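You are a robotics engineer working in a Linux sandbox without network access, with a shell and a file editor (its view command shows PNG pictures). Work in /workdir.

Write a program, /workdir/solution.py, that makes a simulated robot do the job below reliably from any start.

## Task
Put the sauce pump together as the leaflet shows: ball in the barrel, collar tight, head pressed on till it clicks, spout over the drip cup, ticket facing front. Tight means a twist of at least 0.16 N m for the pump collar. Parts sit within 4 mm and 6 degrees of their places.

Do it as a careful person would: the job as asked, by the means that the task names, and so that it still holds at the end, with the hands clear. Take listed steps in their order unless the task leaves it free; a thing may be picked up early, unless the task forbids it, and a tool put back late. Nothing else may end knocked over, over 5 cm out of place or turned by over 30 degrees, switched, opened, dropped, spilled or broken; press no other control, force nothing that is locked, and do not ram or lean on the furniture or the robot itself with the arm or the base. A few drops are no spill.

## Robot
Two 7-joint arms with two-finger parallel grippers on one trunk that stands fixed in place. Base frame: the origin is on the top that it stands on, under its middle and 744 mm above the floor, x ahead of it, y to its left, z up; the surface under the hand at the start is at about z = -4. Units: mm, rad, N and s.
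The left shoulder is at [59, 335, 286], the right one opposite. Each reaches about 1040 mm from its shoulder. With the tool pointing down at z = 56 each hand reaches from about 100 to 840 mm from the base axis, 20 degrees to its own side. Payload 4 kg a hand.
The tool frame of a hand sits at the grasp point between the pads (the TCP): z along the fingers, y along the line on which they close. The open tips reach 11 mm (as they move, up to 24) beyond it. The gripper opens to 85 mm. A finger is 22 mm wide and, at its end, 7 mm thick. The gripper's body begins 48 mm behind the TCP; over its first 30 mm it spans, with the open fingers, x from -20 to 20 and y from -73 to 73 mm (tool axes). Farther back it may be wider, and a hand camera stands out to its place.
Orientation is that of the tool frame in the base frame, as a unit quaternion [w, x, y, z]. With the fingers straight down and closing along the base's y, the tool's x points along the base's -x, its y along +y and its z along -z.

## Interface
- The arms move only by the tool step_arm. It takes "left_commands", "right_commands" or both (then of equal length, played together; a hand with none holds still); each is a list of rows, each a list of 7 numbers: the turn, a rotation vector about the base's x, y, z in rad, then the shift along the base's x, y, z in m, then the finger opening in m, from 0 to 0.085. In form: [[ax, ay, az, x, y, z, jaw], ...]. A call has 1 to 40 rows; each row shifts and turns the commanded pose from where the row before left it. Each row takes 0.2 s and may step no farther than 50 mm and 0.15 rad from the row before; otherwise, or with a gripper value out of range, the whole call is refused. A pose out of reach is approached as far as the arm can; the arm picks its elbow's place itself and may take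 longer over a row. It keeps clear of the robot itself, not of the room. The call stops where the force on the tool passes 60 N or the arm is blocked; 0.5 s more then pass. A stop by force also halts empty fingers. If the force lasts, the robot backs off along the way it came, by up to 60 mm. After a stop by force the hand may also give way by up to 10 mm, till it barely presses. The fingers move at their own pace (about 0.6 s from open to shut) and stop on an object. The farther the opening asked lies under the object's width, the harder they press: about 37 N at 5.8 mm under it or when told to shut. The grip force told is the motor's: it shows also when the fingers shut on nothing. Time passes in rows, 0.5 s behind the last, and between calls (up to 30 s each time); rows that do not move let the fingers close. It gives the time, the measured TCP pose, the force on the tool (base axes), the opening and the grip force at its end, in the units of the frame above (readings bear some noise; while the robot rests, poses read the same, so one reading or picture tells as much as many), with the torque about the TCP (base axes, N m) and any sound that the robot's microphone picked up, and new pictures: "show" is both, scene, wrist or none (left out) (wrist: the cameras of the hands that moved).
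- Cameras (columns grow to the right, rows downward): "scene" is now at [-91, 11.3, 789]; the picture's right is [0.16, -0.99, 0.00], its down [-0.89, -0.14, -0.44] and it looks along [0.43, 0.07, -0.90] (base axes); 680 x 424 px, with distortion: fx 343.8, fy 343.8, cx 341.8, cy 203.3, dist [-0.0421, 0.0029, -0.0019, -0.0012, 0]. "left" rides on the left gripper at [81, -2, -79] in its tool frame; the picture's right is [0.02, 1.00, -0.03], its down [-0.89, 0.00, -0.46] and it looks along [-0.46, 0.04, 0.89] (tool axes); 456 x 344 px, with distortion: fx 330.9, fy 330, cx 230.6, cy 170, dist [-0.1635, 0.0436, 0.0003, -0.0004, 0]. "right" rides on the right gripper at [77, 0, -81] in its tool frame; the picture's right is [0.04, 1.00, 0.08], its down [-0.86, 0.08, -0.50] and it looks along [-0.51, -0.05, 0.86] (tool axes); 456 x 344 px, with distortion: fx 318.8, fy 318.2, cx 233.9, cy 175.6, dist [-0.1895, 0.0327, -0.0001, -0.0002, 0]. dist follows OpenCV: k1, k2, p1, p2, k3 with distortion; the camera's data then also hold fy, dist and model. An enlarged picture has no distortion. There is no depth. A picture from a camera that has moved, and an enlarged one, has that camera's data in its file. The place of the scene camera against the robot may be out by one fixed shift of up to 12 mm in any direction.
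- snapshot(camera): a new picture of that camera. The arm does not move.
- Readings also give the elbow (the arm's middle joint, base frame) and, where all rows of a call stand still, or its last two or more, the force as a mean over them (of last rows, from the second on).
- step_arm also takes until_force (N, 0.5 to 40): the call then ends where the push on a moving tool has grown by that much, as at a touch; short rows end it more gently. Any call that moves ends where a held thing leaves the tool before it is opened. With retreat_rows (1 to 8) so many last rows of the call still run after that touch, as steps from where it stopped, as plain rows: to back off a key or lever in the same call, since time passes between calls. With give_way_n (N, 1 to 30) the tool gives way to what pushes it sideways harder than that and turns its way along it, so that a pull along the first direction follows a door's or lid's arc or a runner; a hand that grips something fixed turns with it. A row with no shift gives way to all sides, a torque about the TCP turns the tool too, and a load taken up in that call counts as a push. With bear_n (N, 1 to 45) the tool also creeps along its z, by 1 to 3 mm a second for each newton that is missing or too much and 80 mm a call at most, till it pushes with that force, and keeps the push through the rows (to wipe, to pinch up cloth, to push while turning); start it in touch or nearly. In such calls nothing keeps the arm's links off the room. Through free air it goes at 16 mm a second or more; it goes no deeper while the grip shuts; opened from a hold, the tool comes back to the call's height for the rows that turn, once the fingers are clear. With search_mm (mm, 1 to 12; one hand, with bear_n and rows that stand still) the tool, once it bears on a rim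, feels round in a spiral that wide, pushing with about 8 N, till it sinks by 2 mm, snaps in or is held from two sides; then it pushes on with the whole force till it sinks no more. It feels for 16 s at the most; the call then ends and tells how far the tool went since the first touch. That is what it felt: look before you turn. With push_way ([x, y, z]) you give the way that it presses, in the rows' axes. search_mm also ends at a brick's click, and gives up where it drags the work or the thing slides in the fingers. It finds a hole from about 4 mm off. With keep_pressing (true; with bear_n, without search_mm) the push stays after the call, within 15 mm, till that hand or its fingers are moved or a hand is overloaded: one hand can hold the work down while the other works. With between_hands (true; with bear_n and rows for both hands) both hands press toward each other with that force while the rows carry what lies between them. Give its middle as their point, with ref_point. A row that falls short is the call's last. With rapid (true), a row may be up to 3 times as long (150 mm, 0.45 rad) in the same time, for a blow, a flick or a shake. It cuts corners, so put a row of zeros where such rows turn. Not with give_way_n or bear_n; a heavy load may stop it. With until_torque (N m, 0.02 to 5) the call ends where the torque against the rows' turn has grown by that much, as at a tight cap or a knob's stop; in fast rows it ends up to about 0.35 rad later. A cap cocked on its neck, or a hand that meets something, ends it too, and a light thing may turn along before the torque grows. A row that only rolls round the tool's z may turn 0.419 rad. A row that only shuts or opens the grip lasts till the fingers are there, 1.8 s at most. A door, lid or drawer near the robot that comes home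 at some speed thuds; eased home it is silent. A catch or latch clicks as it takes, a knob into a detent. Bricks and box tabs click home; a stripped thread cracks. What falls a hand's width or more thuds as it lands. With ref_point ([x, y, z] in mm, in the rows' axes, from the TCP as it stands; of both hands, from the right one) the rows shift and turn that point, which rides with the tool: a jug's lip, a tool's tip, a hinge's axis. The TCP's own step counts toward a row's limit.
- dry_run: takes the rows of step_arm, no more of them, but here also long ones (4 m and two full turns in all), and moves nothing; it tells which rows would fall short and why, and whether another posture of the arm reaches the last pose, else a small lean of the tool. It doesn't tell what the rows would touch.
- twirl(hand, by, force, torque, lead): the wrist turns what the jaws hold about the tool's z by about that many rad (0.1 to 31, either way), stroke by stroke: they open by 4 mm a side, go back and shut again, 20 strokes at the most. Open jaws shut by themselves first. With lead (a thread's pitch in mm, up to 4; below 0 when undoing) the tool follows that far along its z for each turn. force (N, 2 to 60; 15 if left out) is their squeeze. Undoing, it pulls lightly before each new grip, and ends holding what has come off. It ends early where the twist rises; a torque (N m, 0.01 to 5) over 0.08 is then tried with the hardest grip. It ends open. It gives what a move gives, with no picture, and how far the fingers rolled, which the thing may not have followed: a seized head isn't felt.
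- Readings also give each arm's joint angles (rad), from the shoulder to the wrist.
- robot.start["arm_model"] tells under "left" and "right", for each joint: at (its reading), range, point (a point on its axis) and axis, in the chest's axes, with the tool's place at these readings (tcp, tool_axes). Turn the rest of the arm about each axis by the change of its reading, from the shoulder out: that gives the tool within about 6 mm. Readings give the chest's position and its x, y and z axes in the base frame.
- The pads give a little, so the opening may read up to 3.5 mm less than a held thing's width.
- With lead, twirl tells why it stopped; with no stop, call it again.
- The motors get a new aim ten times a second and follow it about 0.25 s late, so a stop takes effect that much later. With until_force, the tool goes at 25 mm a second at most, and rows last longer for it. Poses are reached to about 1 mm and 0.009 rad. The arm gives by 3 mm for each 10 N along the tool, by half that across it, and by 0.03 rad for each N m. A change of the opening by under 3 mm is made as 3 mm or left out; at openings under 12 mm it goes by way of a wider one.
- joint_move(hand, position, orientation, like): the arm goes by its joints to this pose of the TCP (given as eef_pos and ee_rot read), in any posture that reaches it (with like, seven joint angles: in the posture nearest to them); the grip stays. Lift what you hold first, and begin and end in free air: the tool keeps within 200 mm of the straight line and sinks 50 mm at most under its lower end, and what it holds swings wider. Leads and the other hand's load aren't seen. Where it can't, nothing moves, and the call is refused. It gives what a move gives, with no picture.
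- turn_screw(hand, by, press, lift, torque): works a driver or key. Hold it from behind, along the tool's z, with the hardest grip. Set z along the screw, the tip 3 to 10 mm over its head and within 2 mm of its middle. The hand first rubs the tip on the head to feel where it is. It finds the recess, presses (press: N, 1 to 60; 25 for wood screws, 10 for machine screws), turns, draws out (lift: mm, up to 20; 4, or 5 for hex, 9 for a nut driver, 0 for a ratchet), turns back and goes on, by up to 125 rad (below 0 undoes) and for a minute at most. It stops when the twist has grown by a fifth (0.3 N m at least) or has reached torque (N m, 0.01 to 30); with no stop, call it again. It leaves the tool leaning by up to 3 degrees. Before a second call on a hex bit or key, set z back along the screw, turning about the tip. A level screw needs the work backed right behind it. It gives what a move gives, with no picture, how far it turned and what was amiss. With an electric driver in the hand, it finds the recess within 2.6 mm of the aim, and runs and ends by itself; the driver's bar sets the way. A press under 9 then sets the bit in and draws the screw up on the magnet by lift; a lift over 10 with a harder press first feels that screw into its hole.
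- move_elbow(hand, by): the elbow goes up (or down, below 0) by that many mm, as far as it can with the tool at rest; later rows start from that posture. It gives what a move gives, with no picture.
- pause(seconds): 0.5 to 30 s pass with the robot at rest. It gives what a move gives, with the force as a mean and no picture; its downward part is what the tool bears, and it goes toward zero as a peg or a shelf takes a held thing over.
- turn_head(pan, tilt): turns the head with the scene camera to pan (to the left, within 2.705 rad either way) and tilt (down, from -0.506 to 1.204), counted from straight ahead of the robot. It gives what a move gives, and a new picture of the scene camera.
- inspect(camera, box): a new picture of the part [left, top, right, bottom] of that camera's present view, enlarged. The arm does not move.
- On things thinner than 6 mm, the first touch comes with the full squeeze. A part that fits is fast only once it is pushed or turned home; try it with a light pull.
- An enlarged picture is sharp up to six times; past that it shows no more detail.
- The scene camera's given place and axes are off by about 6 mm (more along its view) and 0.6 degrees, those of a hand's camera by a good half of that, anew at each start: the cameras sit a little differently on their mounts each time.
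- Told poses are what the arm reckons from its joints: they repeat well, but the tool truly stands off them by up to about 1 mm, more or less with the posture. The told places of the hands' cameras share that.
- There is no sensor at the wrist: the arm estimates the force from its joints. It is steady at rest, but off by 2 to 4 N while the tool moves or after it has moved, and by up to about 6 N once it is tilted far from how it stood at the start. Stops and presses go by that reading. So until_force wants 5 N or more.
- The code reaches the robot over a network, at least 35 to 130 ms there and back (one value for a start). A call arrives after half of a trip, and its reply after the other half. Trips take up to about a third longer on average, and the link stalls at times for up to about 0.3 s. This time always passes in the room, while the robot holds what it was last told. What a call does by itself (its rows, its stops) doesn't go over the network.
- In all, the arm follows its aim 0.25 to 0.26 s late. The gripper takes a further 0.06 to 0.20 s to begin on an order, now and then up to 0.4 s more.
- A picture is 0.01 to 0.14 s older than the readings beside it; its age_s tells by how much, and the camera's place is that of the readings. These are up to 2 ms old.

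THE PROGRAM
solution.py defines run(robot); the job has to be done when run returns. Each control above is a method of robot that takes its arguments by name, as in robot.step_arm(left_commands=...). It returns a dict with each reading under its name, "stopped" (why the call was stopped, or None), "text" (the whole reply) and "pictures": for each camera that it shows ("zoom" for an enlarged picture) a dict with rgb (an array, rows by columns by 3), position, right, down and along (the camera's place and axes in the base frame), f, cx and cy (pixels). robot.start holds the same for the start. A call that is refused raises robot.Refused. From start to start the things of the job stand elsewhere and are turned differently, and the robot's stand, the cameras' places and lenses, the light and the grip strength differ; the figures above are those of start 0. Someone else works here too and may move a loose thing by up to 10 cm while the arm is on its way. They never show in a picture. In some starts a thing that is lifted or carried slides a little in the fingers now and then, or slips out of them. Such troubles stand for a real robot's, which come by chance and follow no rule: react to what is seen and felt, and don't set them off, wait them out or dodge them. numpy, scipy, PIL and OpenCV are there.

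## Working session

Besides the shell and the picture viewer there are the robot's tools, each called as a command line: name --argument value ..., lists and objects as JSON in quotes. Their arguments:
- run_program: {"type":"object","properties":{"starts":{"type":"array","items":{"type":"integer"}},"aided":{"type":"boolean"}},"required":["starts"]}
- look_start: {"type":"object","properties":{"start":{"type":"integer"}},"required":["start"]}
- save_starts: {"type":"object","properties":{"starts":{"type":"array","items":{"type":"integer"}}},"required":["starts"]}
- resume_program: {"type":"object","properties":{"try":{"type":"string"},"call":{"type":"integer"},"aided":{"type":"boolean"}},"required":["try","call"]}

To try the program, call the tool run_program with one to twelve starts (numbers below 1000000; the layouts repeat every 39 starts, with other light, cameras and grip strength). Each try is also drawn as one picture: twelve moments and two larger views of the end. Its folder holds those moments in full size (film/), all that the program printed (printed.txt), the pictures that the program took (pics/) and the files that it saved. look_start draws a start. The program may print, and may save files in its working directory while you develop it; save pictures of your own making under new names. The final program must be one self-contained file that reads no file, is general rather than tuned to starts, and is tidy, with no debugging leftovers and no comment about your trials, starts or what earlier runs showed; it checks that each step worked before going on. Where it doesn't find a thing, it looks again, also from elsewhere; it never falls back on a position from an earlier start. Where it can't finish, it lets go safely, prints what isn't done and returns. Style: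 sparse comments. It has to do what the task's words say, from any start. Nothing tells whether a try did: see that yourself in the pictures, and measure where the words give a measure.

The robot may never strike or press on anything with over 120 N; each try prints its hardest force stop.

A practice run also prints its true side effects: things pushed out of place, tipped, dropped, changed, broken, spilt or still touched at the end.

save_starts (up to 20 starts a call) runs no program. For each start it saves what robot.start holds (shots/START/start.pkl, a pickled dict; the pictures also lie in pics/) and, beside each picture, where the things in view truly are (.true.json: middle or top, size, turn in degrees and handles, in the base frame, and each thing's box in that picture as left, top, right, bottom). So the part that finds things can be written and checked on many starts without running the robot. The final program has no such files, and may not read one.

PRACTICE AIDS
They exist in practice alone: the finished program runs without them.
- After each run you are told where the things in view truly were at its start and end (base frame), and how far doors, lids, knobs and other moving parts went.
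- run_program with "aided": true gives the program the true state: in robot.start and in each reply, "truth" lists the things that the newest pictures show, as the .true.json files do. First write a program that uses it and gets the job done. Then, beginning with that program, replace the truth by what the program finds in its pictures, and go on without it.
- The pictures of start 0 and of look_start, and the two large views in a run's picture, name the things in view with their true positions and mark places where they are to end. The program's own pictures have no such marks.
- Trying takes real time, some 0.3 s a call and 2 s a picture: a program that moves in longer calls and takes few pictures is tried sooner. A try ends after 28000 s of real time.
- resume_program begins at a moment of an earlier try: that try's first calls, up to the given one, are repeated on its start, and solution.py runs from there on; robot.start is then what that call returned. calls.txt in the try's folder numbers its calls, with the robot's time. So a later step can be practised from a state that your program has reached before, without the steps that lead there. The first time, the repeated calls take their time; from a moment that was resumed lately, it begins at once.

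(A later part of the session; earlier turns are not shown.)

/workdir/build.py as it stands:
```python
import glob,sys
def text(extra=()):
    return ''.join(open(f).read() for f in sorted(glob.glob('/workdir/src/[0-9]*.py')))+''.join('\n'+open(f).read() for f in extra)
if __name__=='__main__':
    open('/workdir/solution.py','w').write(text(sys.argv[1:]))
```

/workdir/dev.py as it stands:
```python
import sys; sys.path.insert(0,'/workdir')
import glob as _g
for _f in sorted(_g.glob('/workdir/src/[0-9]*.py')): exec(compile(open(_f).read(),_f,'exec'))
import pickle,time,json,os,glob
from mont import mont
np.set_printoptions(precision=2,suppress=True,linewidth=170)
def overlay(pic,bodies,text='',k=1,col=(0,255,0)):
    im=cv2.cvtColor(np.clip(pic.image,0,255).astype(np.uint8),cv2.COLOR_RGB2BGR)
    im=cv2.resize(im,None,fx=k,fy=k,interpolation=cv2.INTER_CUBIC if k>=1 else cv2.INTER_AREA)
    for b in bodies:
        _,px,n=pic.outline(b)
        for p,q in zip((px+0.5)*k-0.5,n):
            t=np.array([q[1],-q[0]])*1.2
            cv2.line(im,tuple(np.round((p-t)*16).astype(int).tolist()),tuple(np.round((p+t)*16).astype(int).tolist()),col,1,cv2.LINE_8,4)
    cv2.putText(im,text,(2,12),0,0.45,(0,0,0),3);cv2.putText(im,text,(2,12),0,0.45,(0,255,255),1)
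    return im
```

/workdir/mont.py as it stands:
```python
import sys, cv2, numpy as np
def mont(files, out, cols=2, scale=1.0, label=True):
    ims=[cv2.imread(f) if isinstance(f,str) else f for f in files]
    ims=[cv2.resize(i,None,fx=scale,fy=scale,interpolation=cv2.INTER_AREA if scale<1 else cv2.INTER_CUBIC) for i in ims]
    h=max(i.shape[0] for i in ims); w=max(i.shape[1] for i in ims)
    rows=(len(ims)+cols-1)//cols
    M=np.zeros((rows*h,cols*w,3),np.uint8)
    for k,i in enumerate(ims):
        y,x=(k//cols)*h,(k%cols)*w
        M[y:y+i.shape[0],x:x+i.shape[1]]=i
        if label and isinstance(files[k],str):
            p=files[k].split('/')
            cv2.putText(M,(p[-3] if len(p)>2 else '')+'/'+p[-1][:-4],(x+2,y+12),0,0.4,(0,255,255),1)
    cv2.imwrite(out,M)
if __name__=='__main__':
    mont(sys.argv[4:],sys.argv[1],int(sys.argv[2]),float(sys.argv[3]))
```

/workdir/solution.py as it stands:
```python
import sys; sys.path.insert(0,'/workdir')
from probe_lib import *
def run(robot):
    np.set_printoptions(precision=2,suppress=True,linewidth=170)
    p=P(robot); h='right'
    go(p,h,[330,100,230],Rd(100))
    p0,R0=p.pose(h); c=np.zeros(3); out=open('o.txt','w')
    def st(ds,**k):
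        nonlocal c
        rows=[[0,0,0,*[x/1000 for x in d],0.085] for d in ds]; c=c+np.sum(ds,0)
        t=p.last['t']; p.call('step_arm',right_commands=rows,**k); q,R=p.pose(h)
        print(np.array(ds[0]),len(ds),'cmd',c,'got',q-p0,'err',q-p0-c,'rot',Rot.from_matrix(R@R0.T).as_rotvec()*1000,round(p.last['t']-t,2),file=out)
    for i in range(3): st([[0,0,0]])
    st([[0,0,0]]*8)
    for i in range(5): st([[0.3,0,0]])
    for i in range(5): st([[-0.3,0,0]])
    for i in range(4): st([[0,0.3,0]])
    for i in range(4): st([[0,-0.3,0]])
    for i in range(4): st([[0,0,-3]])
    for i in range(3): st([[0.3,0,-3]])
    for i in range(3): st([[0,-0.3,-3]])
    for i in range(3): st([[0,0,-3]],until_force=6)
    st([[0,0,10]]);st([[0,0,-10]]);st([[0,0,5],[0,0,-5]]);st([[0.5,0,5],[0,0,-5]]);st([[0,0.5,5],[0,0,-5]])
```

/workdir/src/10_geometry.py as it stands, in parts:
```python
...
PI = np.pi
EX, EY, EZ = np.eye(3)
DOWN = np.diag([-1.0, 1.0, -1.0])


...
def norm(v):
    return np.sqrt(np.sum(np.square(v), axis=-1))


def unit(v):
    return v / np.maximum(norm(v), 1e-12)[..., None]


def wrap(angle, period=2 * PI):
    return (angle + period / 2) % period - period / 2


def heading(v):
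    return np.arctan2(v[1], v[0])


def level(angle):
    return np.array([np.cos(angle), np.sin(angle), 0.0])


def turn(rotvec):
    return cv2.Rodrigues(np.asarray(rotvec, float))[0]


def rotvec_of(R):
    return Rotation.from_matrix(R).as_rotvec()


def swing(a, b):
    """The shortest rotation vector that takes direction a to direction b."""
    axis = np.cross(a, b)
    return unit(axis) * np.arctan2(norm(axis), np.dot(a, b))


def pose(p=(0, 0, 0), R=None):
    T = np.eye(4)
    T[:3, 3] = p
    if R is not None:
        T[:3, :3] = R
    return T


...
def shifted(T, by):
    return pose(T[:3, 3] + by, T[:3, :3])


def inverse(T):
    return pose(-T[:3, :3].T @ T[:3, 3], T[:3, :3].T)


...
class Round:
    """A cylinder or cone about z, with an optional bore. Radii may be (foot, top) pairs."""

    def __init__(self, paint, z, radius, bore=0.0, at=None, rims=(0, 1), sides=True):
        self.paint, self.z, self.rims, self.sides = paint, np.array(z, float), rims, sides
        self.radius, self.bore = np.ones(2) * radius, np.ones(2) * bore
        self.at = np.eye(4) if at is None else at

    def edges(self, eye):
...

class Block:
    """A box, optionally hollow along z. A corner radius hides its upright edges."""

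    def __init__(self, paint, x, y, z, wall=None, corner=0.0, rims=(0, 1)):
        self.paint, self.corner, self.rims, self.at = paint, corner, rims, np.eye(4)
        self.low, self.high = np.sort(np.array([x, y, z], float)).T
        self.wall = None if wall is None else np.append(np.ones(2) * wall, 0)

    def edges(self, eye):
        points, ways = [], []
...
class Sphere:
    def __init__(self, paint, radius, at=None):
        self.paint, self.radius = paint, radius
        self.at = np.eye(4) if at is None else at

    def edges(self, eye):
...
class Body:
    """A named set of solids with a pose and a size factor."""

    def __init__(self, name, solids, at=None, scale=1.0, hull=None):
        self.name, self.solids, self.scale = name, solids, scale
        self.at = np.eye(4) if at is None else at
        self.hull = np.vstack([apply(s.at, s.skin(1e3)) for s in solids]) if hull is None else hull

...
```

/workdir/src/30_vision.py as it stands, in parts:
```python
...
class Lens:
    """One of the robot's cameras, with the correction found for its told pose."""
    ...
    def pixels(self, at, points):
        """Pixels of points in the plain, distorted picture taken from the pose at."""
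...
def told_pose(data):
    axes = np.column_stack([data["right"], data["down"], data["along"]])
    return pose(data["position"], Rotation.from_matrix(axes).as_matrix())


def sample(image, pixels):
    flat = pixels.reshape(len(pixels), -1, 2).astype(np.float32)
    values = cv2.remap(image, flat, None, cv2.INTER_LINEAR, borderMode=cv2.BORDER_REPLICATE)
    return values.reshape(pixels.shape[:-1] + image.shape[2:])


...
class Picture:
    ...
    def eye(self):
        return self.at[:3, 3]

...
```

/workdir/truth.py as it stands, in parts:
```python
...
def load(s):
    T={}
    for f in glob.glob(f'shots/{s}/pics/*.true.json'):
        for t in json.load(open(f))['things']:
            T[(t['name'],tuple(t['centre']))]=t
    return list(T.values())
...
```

View /workdir/v/a.png

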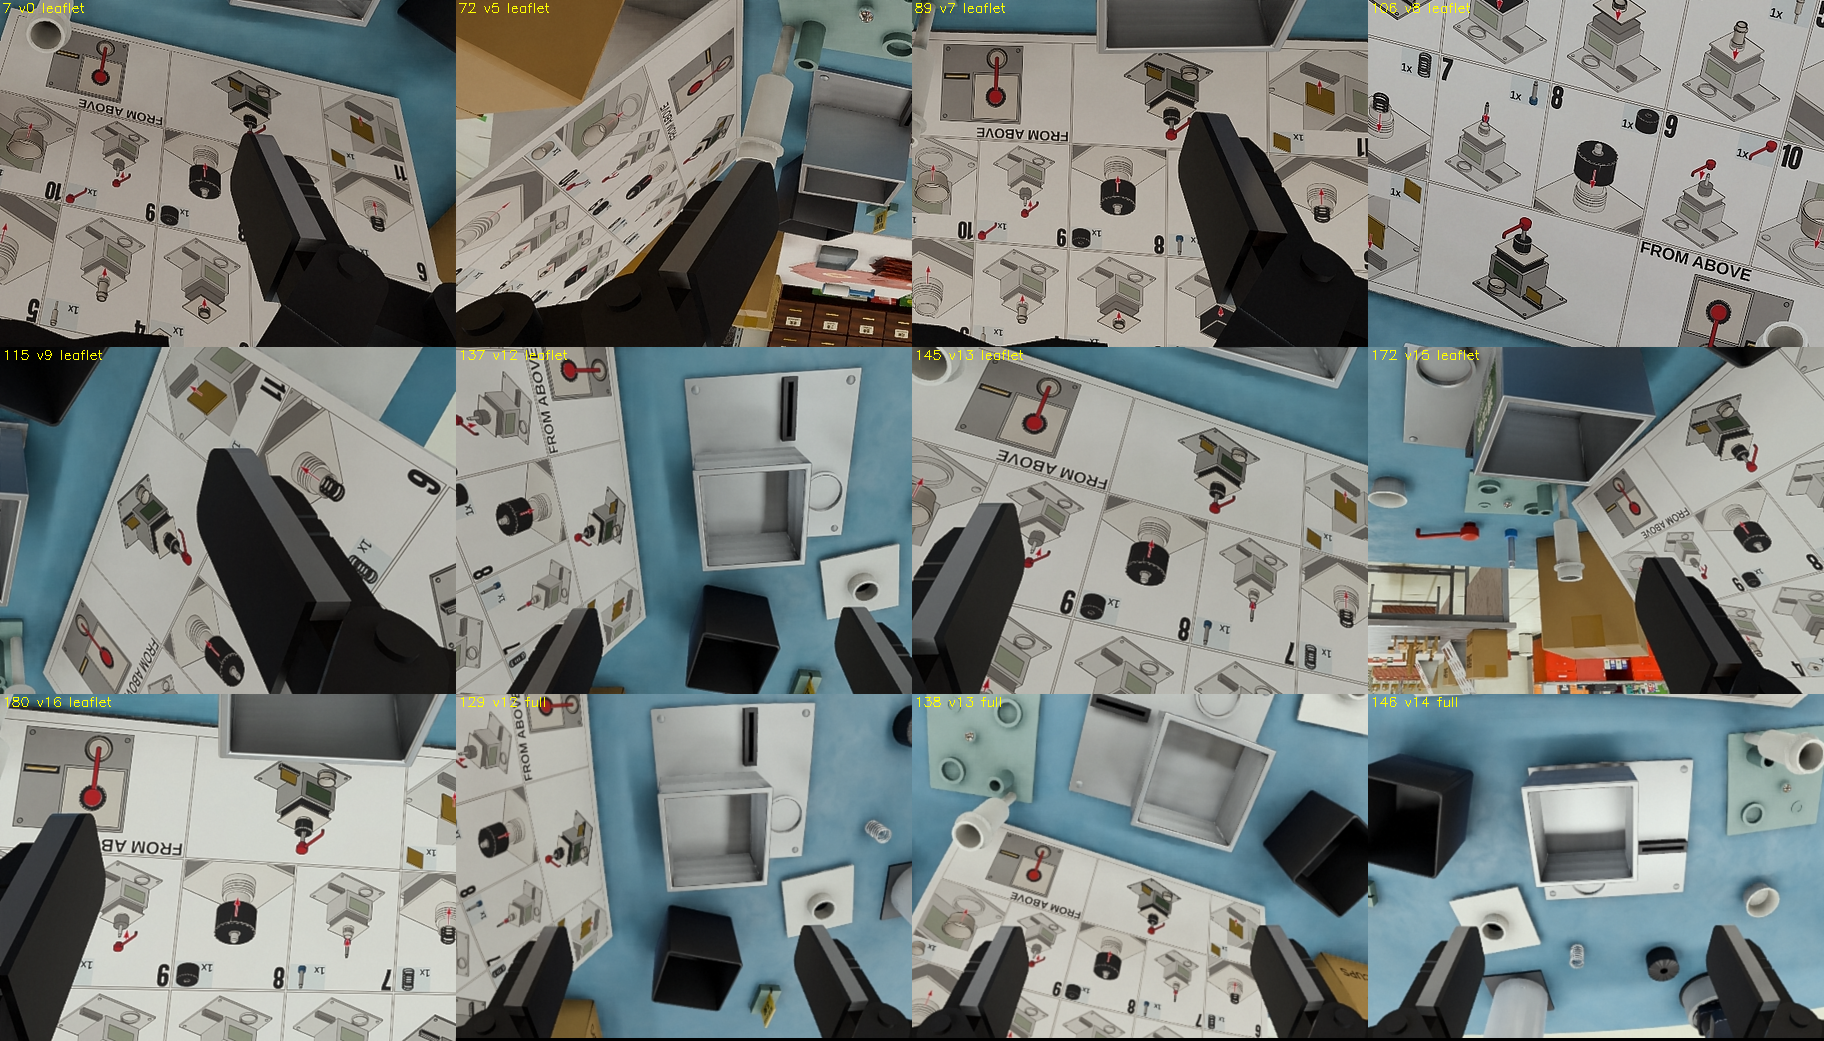

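```bash
cd /workdir && python3 - <<'E'
s=open('src/10_geometry.py').read()
s=s.replace('''    def __init__(self, paint, x, y, z, wall=None, corner=0.0, rims=(0, 1)):
        self.paint, self.corner, self.rims, self.at = paint, corner, rims, np.eye(4)
''','''    def __init__(self, paint, x, y, z, wall=None, corner=0.0, at=HERE, rims=(0, 1)):
        self.paint, self.corner, self.at, self.rims = paint, corner, at, rims
''')
s=s.replace('''DOWN = np.diag([-1.0, 1.0, -1.0])
''','''HERE = np.eye(4)
DOWN = np.diag([1.0, -1.0, -1.0])
''')
s=s.replace('''bore=0.0, at=None, rims=(0, 1), sides=True):
        self.paint, self.z, self.rims, self.sides = paint, np.array(z, float), rims, sides
        self.radius, self.bore = np.ones(2) * radius, np.ones(2) * bore
        self.at = np.eye(4) if at is None else at
''','''bore=0.0, at=HERE, rims=(0, 1), sides=True):
        self.paint, self.z, self.rims, self.sides = paint, np.array(z, float), rims, sides
        self.radius, self.bore, self.at = np.ones(2) * radius, np.ones(2) * bore, at
''')
s=s.replace('''    def __init__(self, paint, radius, at=None):
        self.paint, self.radius = paint, radius
        self.at = np.eye(4) if at is None else at
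''','''    def __init__(self, paint, radius, at=HERE):
        self.paint, self.radius, self.at = paint, radius, at
''')
s=s.replace('''    def __init__(self, name, solids, at=None, scale=1.0, hull=None):
        self.name, self.solids, self.scale = name, solids, scale
        self.at = np.eye(4) if at is None else at
''','''    def __init__(self, name, solids, at=HERE, scale=1.0, hull=None):
        self.name, self.solids, self.at, self.scale = name, solids, at, scale
''')
s=s.replace('''class Block:
''','''class Coil(Round):
    """A helix of wire that fills the wall of a tube."""

    def __init__(self, paint, height, radius, wire, turns):
        super().__init__(paint, (0, height), radius, radius - 2 * wire)
        self.wire, self.turns = wire, turns

    def edges(self, eye):
        angles = np.linspace(0, 2 * PI * self.turns, int(19 * self.turns))[:, None]
        out = np.hstack([np.cos(angles), np.sin(angles), 0 * angles]) * (self.radius[0] - self.wire)
        rise = EZ * (self.z[1] - 2 * self.wire) / angles[-1]
        core, ways = out + EZ * self.wire + rise * angles, unit(np.cross(EZ, out) + rise)
        aside = unit(np.cross(ways, core - eye)) * self.wire
        return [core + aside, core - aside], [ways, ways]

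    def hit(self, origin, ways):
        inner = Round(self.paint, self.z + (3 * self.wire, -3 * self.wire), self.bore, self.bore - 0.1)
        return inner.hit(origin, ways)


class Block:
''')
open('src/10_geometry.py','w').write(s)
E
cat > src/20_models.py <<'E'
# ---------------------------------------------------------------- models, at nominal size

def both(half):
    return -half, half


def on(x, y, z=0.0):
    return pose((x, y, z))


SHAPES = {
    "stand": [Block("steel", (-127, 62.8), (-136.3, 63.5), (0, 5)),
              Block("steel", both(58.25), both(58.25), (5, 80), wall=5.5, rims=(1,)),
              Round("steel", (5, 10), 25.5, 23, on(-95, 0)),
              Block("black", both(7.4), both(32.7), (5, 18.5), wall=(4.6, 5), at=on(-48.6, -100))],
    "pot": [Block("black", both(49.9), both(49.9), (0, 100.6), wall=3, corner=6),
            Block("black", both(47), both(47), (0, 3), rims=())],
    "lid": [Block("white", both(46), both(46), (0, 5.7), rims=()),
            Block("white", both(54), both(54), (5.7, 8.8)),
            Round("white", (8.8, 27.8), 19.1, 15.6, rims=(1,))],
    "barrel": [Round("white", (0, 48), 5.8, rims=(0,)),
               Round("white", (48, 55.8), (5.8, 15), rims=()),
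               Round("white", (55.8, 113.6), 15, 11.9, rims=(0,)),
               Round("white", (113.6, 116.5), 18.8, 11.9),
               Round("white", (116.5, 128.9), 15, 11.9, rims=(1,))],
    "ball": [Sphere("chrome", 6.65, on(0, 0, 6.65))],
    "spring": [Coil("wire", 34.7, 10.8, 0.9, 7)],
    "plunger": [Round("blue", (0, 12.6), 11.3),
                Round("mirror", (12.6, 56.6), 5.75),
                Round("mirror", (56.6, 65.4), 4.25, rims=(1,)),
                Round("chrome", (65.4, 66.7), (4.25, 3.15), rims=(1,), sides=False)],
    "collar": [Round("black", (0, 26), 25.2, 20, rims=(0,)),
               Round("black", (26, 30.3), 25.2, 6.7, rims=(1,))],
    "head": [Round("red", (0, 9.75), 10.9, rims=(0,)),
             Round("red", (9.75, 23.6), 16.25),
             Round("red", (23.6, 26), (15, 10), rims=(), sides=False),
             Round("red", (16, 95), 4.2, at=pose((0, 0, 17.1), turn(EY * -1.591)), rims=()),
             Sphere("red", 4.2, on(-94.3, 0, 15.2)),
             Round("red", (1, 15), 4.2, at=on(-94.3, 0), rims=())],
    "cup": [Round("white", (0, 3), (21.05, 21.45), rims=(0,)),
            Round("white", (3, 9.5), (21.45, 22.3), (18.7, 19.5), rims=()),
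            Round("white", (9.5, 24.6), (22.3, 26.05), (19.5, 23.3), rims=(1,))],
    "ticket": [Block("yellow", both(1.8), both(26.1), (0, 44.2))],
    "rest": [Block("green", (2.7, 19.1), both(33.6), (0, 14.7)),
             Block("green", (-19.1, -2.7), both(33.6), (0, 14.7)),
             Block("green", both(2.7), both(33.6), (0, 5), rims=())],
    "board": [Block("green", both(67), both(67), (0, 5)),
              Round("green", (5, 43.5), 11, 7, on(37, 37), rims=(1,)),
              Round("green", (5, 13), 16, 12.5, on(37, -37), rims=(1,)),
              Round("green", (5, 13), 16, 12, on(-37, 37), rims=(1,)),
              Round("green", (5, 7.5), 9, 5, on(-37, -37), rims=(1,), sides=False)],
    "leaflet": [Block("paper", (0, 2), both(210), (0, 323), at=pose((0, 0, 2), turn(EY * 0.61)))],
    "carton": [Block("brown", both(75), both(120), (0, 200))],
}

MAST = Body("mast", [Round("robot", (0, 60), 62),
                     Round("robot", (60, 130), 30),
                     Block("robot", (-115, 60), both(26), (128, 152)),
                     Block("robot", (-135, -70), both(28), (152, 700))])
WRIST_TO_TCP = 309.5


def fingertip(jaw):
    """How far the fingertips reach beyond the TCP at an opening."""
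    return np.sqrt(57.3 ** 2 - (jaw / 2 - 5.6) ** 2) - 33.25


def hand_model(name, jaw, at=HERE):
    """The gripper with its camera and wrist. Only the pads carry edges."""
    tip, half, span = fingertip(jaw), jaw / 2, 62 + 12 * jaw / 85
    plain = dict(rims=())
    solids = []
    for side in (1, -1):
        def out(a, b):
            return side * (half + a), side * (half + b)
        solids += [Block("robot", both(11), out(0, 1.57), (tip - 37.44, tip - 5), rims=(0,)),
                   Block("robot", (5, 11), out(1.57, 6.61), (tip - 37.44, tip - 5), rims=(0,)),
                   Block("robot", both(10.9), out(0.1, 6.5), (tip - 37, tip), **plain),
                   Block("robot", both(7), out(2, 13.5), (tip - 40, tip - 6), **plain),
                   Block("robot", both(14), out(2, 22), (tip - 46, tip - 38.5), **plain),
                   Block("robot", both(14), out(2, 31), (-48, tip - 44), **plain),
                   Block("robot", both(19.5), out(1, 14), (-48, tip - 41), **plain),
                   Block("robot", both(14), out(2, (31 + span - half) / 2), (-48, tip - 51), **plain),
                   Block("robot", both(14), out(2, span - half), (-48, -42), **plain)]
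    solids += [Block("robot", both(20), both(span), (-95, -48), **plain),
               Block("robot", both(33), both(43), (-98, -62), **plain),
               Round("robot", (-135, -98), 39, rims=(), sides=False),
               Round("robot", (-360, -135), 47, rims=(), sides=False),
               Block("robot", (-56, -30), both(25), (-124, -82), **plain),
               Block("robot", (30, 100), both(24), (-125, -76), **plain),
               Block("robot", (37, 80), both(46), (-177, -135), **plain)]
    return Body(name, solids, at)


def rod(start, end, radius):
    way = end - start
    return Round("robot", (-radius, norm(way) + radius), radius, at=pose(start, turn(swing(EZ, way))))


E
cat > src/50_robot.py <<'E'
# ---------------------------------------------------------------- the robot

class Trouble(Exception):
    """A step did not go as planned."""


class Arm:
    def __init__(self, rig, side):
        self.rig, self.side, self.sign = rig, side, 1 if side == "left" else -1
        self.lens = Lens(side, rig.readings["pictures"][side])
        self.mount = inverse(self.at) @ told_pose(self.lens.data)
        self.shoulder = np.array([60.0, 330.0 * self.sign, 286.0])
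        self.aim, self.samples, self.jaw = self.at, 1, 85.0

    def reading(self, name):
        return np.array(self.rig.readings[f"{self.side}_{name}"])

    @property
    def at(self):
        rotation = Rotation.from_quat(np.roll(self.reading("ee_rot"), -1))
        return pose(self.reading("eef_pos"), rotation.as_matrix())

    @property
    def opening(self):
        return float(self.reading("opening"))

    def bodies(self):
        wrist, elbow = self.shoulder + self.wrist(self.at), self.reading("elbow")
        links = [rod(self.shoulder, elbow, 54), rod(elbow, wrist, 48)]
        return [hand_model(self.side + " hand", self.opening, self.at), Body(self.side + " arm", links)]

    def base(self):
        solids = [Block("robot", both(58), both(58), (-10, 10)), Round("robot", (10, 335), 50)]
        return Body(self.side + " base", solids, on(*self.shoulder[:2]))

    def wrist(self, T):
        return T[:3, 3] - WRIST_TO_TCP * T[:3, 2] - self.shoulder

    def posture(self, T):
        """The wrist's azimuth, radius and height, the hand's roll from outward, and its tilt."""
        wrist, tilt = self.wrist(T), swing(-EZ, T[:3, 2])
        roll = wrap(heading(turn(-tilt) @ T[:3, 0]) - heading(wrist))
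        return np.array([heading(wrist), norm(wrist[:2]), wrist[2], roll, *tilt[:2]])

    def pose_of(self, posture):
        azimuth, radius, height, roll, *tilt = posture
        R = turn([*tilt, 0]) @ turn(EZ * (azimuth + roll)) @ DOWN
        return pose(self.shoulder + radius * level(azimuth) + height * EZ + WRIST_TO_TCP * R[:, 2], R)

    def present_posture(self):
        posture, roll = self.posture(self.aim), -self.sign * self.reading("joint angles")[6]
        posture[3] = roll + wrap(posture[3] - roll)
        return posture

    def reaches(self, T):
        return 252 < norm(self.wrist(T)) < 722

    def rows(self, poses, stride, twist=0.14):
        rows = []
        for a, b in zip([self.aim] + list(poses), poses):
            rotation, shift = rotvec_of(b[:3, :3] @ a[:3, :3].T), b[:3, 3] - a[:3, 3]
            count = int(max(norm(shift) / stride, norm(rotation) / twist)) + 1
            rows += [np.r_[rotation / count, shift / count / 1000, self.jaw / 1000].tolist()] * count
        return rows

    def can_follow(self, poses):
        rows = self.rows(poses, 1e3, 1.5)
        return "every row is in reach" in self.rig.call("dry_run", **{self.side + "_commands": rows})["text"]

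    def follow(self, poses, stride=48.0, rest=0, **options):
        """Moves through the poses and keeps track of the commanded pose."""
        rows = self.rows(poses, stride) + [[0.0] * 6 + [self.jaw / 1000]] * rest
        start, goal = self.aim, poses[-1] if len(poses) else self.aim
        for first in range(0, len(rows), 40):
            reply = self.rig.call("step_arm", **{self.side + "_commands": rows[first:first + 40]}, **options)
            if reply["stopped"]:
                break
        miss = self.at[:3, 3] - goal[:3, 3]
        if "row's line" in (reply["stopped"] or ""):
            way = unit(goal[:3, 3] - start[:3, 3])
            self.aim = shifted(goal, way * (miss @ way))
        elif reply["stopped"] or "bear_n" in options or norm(miss) > 3:
            self.aim, self.samples = self.at, 1
        elif len(poses) and not options:
            self.samples = min(self.samples + 1, 8)
            self.aim = shifted(goal, miss / self.samples)
        else:
            self.aim = goal
        return reply


class Rig:
    """The robot with its latest readings, arms and cameras."""

    def __init__(self, robot):
        self.robot, self.readings = robot, dict(robot.start)
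        self.arms = [Arm(self, "left"), Arm(self, "right")]
        self.scene = Lens("scene", robot.start["pictures"]["scene"])
        self.head = told_pose(self.scene.data)

    def call(self, name, **arguments):
        try:
            reply = getattr(self.robot, name)(**arguments)
        except self.robot.Refused as refusal:
            raise Trouble(f"{name} was refused: {refusal}") from refusal
        self.readings.update(reply)
        return reply

    def turn_head(self, pan, tilt):
        self.head = told_pose(self.call("turn_head", pan=pan, tilt=tilt)["pictures"]["scene"])

    def viewpoint(self, lens):
        told = [arm.at @ arm.mount for arm in self.arms if arm.lens is lens] or [self.head]
        return told[0] @ lens.fix

    def enlarge(self, lens, low, high):
        box = np.r_[np.maximum(low, 0), np.minimum(high, lens.size)].tolist()
        return self.call("inspect", camera=lens.name, box=box)["pictures"]["zoom"]

    def mosaic(self, lens, low, high, columns, rows):
        """One picture of a box, put together from enlarged tiles."""
        size = (high - low) / (columns, rows)
        tiles = [self.enlarge(lens, low + size * cell - 2, low + size * cell + size + 2)
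                 for cell in itertools.product(range(columns), range(rows))]
        return stitched(self.enlarge(lens, low, high), tiles)


E
python3 - <<'E'
s=open('/workdir/src/30_vision.py').read()
s=s.replace('''def sample(image, pixels):''','''def stitched(overview, tiles):
    """Lays sharp tiles over an overview from the same viewpoint, in the overview's colours."""
    gain = np.median([tile["f"] for tile in tiles]) / overview["f"]
    image = cv2.resize(overview["rgb"], None, fx=gain, fy=gain, interpolation=cv2.INTER_CUBIC)
    whole = dict(overview, rgb=image, **{key: overview[key] * gain for key in ("f", "cx", "cy")})
    for tile in tiles:
        scale = whole["f"] / tile["f"]
        corner = np.array([whole[key] - scale * tile[key] for key in ("cx", "cy")])
        low = np.maximum(corner + 2, 0).astype(int)
        high = np.minimum(corner + scale * np.array(tile["rgb"].shape[1::-1]) - 1, image.shape[1::-1]).astype(int)
        warp = np.c_[scale * np.eye(2), corner - low + (scale - 1) / 2]
        sharp = cv2.warpAffine(tile["rgb"], warp, (high - low).tolist(), flags=cv2.INTER_CUBIC)
        patch = image[low[1]:high[1], low[0]:high[0]]
        wanted, present = (cv2.blur(part.astype(np.float32), (121, 121)) + 1 for part in (patch, sharp))
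        patch[:] = np.clip(sharp * wanted / present + 0.5, 0, 255)
    return whole


def sample(image, pixels):''')
open('/workdir/src/30_vision.py','w').write(s)
E
cat > p_survey.py <<'E'
import pickle,time
def run(robot):
    np.set_printoptions(precision=2,suppress=True,linewidth=170)
    rig=Rig(robot); D=[]
    def rec(tag,lens,data): D.append((tag,lens.name,data,{k:v for k,v in rig.readings.items() if k not in('pictures','text','arm_model')}))
    def go(arm,goal):
        a=arm.present_posture(); b=arm.posture(goal)
        n=int(max(abs(b[3]+b[0]-a[3]-a[0])/0.13+norm(b[4:]-a[4:])/0.2,norm(goal[:3,3]-arm.aim[:3,3])/40))+1
        r=arm.follow([arm.pose_of(a+(b-a)*u) for u in np.linspace(0,1,n+1)[1:]],rest=1)
        print(arm.side,r['t'],r['stopped'],norm(arm.at[:3,3]-goal[:3,3]).round(1),arm.reading('joint angles'),arm.reading('elbow'),file=open('o.txt','a'))
    def park(arm):
        p=np.array([230,600*arm.sign,350.]); out=unit((p-(350,0,0))*(1,1,0))
        go(arm,pose(p,turn(np.cross(EZ,out)*0.52)@turn(EZ*heading(out))@DOWN))
    for arm in rig.arms: arm.follow([shifted(arm.aim,EZ*max(350-arm.aim[2,3],1))])
    for arm in sorted(rig.arms,key=lambda a:-abs(a.aim[1,3])): park(arm)
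    rig.turn_head(0.0,1.02)
    pts=np.array([(x,y,z) for x,z in((-90,0),(780,280)) for y in(-680,680)],float)
    px=rig.scene.pixels(rig.head,pts); low,high=np.maximum(px.min(0),0),np.minimum(px.max(0),rig.scene.size)
    t=time.time(); rec('survey',rig.scene,rig.mosaic(rig.scene,low,high,3,4)); print(time.time()-t,low,high,file=open('o.txt','a'))
    for arm in rig.arms:
        rec('park',arm.lens,rig.enlarge(arm.lens,np.zeros(2),arm.lens.size))
        for x,y,yaw in((330,170,0.0),(280,60,-1.9)):
            go(arm,pose((x,y*arm.sign,330),turn(EZ*yaw*arm.sign)@DOWN))
            rec('hand',arm.lens,rig.mosaic(arm.lens,np.zeros(2),arm.lens.size*1.0,2,2))
        for s in(1,-1):
            px=arm.lens.pixels(arm.mount,np.array([(x,s*y,z) for x in(-16,16) for y in(36,56) for z in(-32,16)],float))
            rec('pad',arm.lens,rig.enlarge(arm.lens,px.min(0),px.max(0)))
        park(arm)
    pickle.dump((robot.start,D),open('data.pkl','wb'))
E
python3 build.py p_survey.py
```

```text
(no output)
```

run_program --starts '[2,19]'

```text
start 2: the program ran to its end; ended at 52 s after 51 calls; force stops 0; side effects: none; picture: runs/015_start2/film.png
truly, at the start (base frame, mm): square sauce pot middle [347.0, 99.0, 40.0], turned -106.0 degrees; sauce pot lid middle [131.0, 195.0, 5.0], turned 149.0 degrees; pump barrel middle [427.0, -222.0, 59.0], turned -99.0 degrees; pump spring middle [115.0, -72.0, 8.0], turned 66.0 degrees; pump plunger middle [411.0, -380.0, 24.0], turned -164.0 degrees; drip cup middle [176.0, -322.0, 4.0], turned 105.0 degrees; oyster sauce ticket middle [368.0, 256.0, 18.0], turned 142.0 degrees; pump collar middle [91.0, -220.0, 6.0], turned -105.0 degrees; pump head middle [269.0, -406.0, 4.0], turned -83.0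 degrees; leaflet middle [575.0, -99.0, 124.0], turned -95.0 degrees; tasting cups carton middle [549.0, -517.0, 98.0], turned -76.0 degrees; draining board middle [355.0, -243.0, 13.0], turned -124.0 degrees
truly, at the end (base frame, mm): square sauce pot middle [347.0, 99.0, 40.0], turned -106.0 degrees; sauce pot lid middle [131.0, 195.0, 5.0], turned 149.0 degrees; pump barrel middle [427.0, -222.0, 59.0], turned -99.0 degrees; valve ball middle [288.0, -265.0, 3.0], turned 107.0 degrees; pump spring middle [115.0, -72.0, 8.0], turned 66.0 degrees; pump plunger middle [411.0, -380.0, 24.0], turned -164.0 degrees; drip cup middle [176.0, -322.0, 4.0], turned 105.0 degrees; oyster sauce ticket middle [368.0, 256.0, 18.0], turned 142.0 degrees; pump collar middle [91.0, -220.0, 6.0], turned -105.0 degrees; pump head middle [269.0, -406.0, 4.0], turned -83.0 degrees; child shirts carton middle [494.0, 789.0, 98.0], turned -93.0 degrees; tasting cups carton middle [549.0, -517.0, 98.0], turned -76.0 degrees

start 19: the program ran to its end; ended at 56 s after 52 calls; force stops 0; side effects: none; picture: runs/015_start19/film.png
truly, at the start (base frame, mm): square sauce pot middle [356.0, 499.0, 46.0], turned -153.0 degrees; sauce pot lid middle [205.0, 279.0, 11.0], turned -61.0 degrees; pump barrel middle [426.0, -112.0, 65.0], turned 159.0 degrees; valve ball middle [347.0, -133.0, 9.0], turned 66.0 degrees; pump spring middle [355.0, -18.0, 14.0], turned 153.0 degrees; pump plunger middle [401.0, -21.0, 30.0], turned -53.0 degrees; drip cup middle [243.0, -65.0, 9.0], turned -54.0 degrees; oyster sauce ticket middle [185.0, 445.0, 24.0], turned 91.0 degrees; pump collar middle [144.0, -192.0, 12.0], turned 13.0 degrees; pump head middle [209.0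, -293.0, 10.0], turned 111.0 degrees; draining board middle [386.0, -129.0, 18.0], turned -91.0 degrees; tasting cups carton middle [586.0, -330.0, 102.0], turned -89.0 degrees; leaflet middle [524.0, 216.0, 120.0], turned -91.0 degrees
truly, at the end (base frame, mm): square sauce pot middle [356.0, 499.0, 46.0], turned -153.0 degrees; sauce pot lid middle [205.0, 279.0, 11.0], turned -61.0 degrees; pump barrel middle [426.0, -112.0, 65.0], turned 159.0 degrees; valve ball middle [347.0, -133.0, 9.0], turned 66.0 degrees; pump spring middle [355.0, -18.0, 14.0], turned 153.0 degrees; pump plunger middle [401.0, -21.0, 30.0], turned -53.0 degrees; drip cup middle [243.0, -65.0, 9.0], turned -54.0 degrees; oyster sauce ticket middle [185.0, 445.0, 24.0], turned 91.0 degrees; pump collar middle [144.0, -192.0, 12.0], turned 13.0 degrees; pump head middle [209.0, -293.0, 10.0], turned 111.0 degrees; tasting cups carton middle [494.0, 588.0, 102.0], turned -65.0 degrees; ticket rest middle [185.0, 445.0, 4.0], turned -89.0 degrees
```

```bash
cd /workdir && cat runs/015_*/o.txt runs/016_*/o.txt && python3 - <<'E'
from dev import *
S,D=pickle.load(open('runs/016_start19/data.pkl','rb'))
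print([(t,d['rgb'].shape,round(d['f'])) for t,c,d,r in D])
cv2.imwrite('v/a.png',D[0][2]['rgb'][...,::-1])
E
```

```text
left 11.2 None 0.2 [-0.64  0.41  0.92  1.48 -0.43  1.92 -0.2 ] [193.9 439.  670. ]
right 20.8 None 0.4 [-0.7   0.39  0.82  1.47 -0.41  1.91 -0.25] [ 181.  -441.   672.9]
5.95219349861145 [79.64 75.07] [612.   377.44]
left 27.8 None 0.6 [ 0.66  0.01  0.13  1.78 -0.    1.35 -0.52] [ 66.  332.1 706.9]
left 32.1 None 0.4 [ 0.77  0.1  -0.13  1.68  0.01  1.36  1.  ] [ 93.  306.1 705. ]
left 39.9 None 0.6 [-0.58  0.45  1.04  1.48 -0.46  1.95 -0.15] [211.1 440.  663. ]
right 44.2 None 0.5 [ 0.52  0.02 -0.01  1.77 -0.    1.36 -0.53] [  67.9 -332.   706.9]
right 48.6 None 0.2 [ 0.64  0.11 -0.27  1.68  0.03  1.36  0.98] [  98.  -307.9  704. ]
right 56.3 None 0.5 [-0.65  0.41  0.92  1.48 -0.43  1.93 -0.21] [ 193.1 -441.1  669. ]
right 5.7 None 0.8 [-0.72  0.38  0.78  1.48 -0.4   1.9  -0.26] [ 174.9 -442.   674.9]
left 15.3 None 0.3 [-0.59  0.44  1.02  1.48 -0.45  1.94 -0.16] [208. 439. 665.]
5.640943765640259 [13.57 57.86] [630.88 408.47]
left 22.6 None 0.3 [ 0.77  0.01  0.24  1.78 -0.    1.35 -0.53] [ 67.2 330.8 707.1]
left 27.1 None 0.6 [ 0.86  0.1  -0.02  1.68 -0.    1.36  1.02] [ 91.2 302.  705.1]
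left 35.0 None 0.8 [-0.53  0.48  1.15  1.48 -0.48  1.97 -0.1 ] [227.  438.1 657. ]
right 39.3 None 0.8 [ 0.49  0.02 -0.05  1.77  0.01  1.36 -0.53] [  69.1 -331.1  707.1]
right 43.7 None 0.5 [ 0.61  0.11 -0.3   1.68  0.04  1.36  0.98] [  98.2 -310.1  704. ]
right 51.5 None 0.4 [-0.67  0.4   0.87  1.48 -0.42  1.91 -0.23] [ 187.1 -439.9  671.9]cat: 'runs/016_*/o.txt': No such file or directory
```

View /workdir/v/a.png

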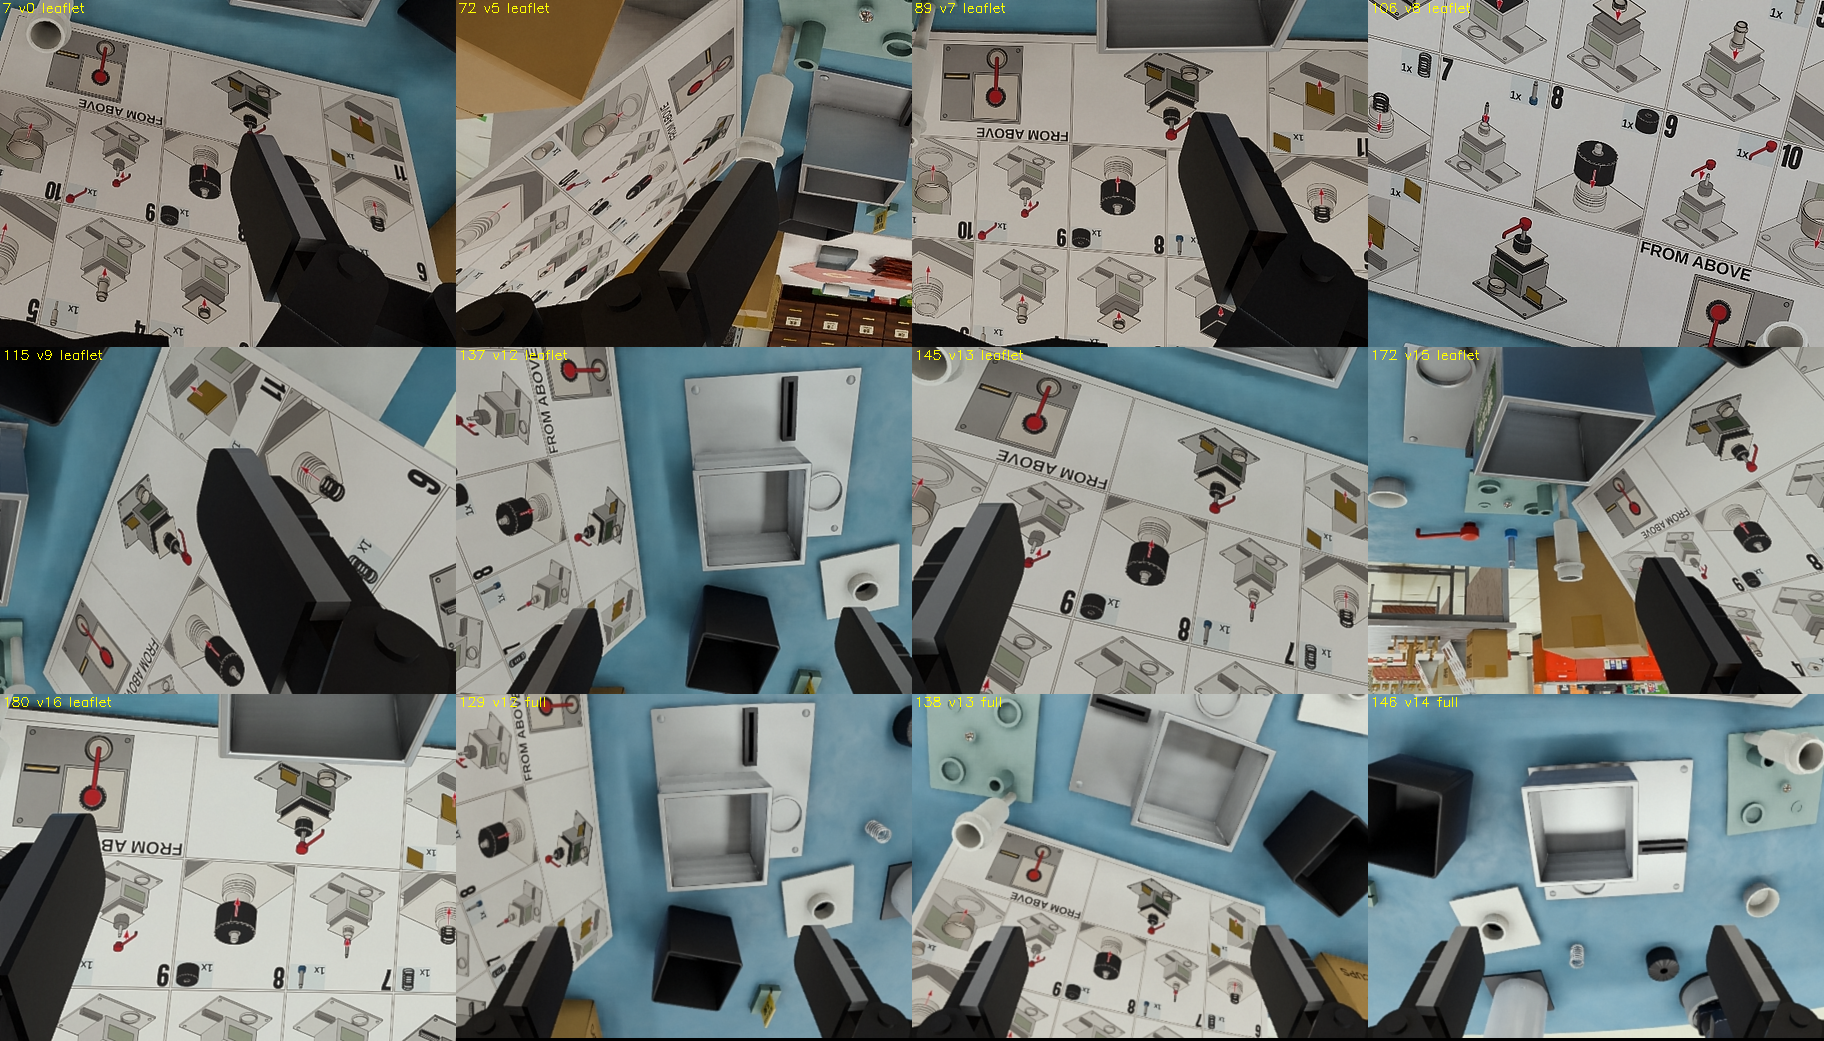

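```bash
cd /workdir && python3 - <<'E'
from dev import *
S,D=pickle.load(open('runs/015_start19/data.pkl','rb'))
print([(t,d['rgb'].shape,round(d['f'])) for t,c,d,r in D])
a=D[0][2]['rgb'][...,::-1]
cv2.imwrite('v/a.png',cv2.resize(a,None,fx=0.8,fy=0.8,interpolation=cv2.INTER_AREA))
mont([cv2.resize(d['rgb'][...,::-1],(380,290),interpolation=cv2.INTER_AREA) for t,c,d,r in D[1:]],'v/b.png',5)
E
```

```text
[('survey', (1243, 1998, 3), 984), ('park', (347, 456, 3), 294), ('hand', (690, 907, 3), 584), ('hand', (690, 907, 3), 584), ('pad', (347, 456, 3), 917), ('pad', (347, 456, 3), 942), ('park', (347, 456, 3), 260), ('hand', (690, 906, 3), 516), ('hand', (690, 906, 3), 516), ('pad', (347, 456, 3), 687), ('pad', (347, 456, 3), 650)]
```

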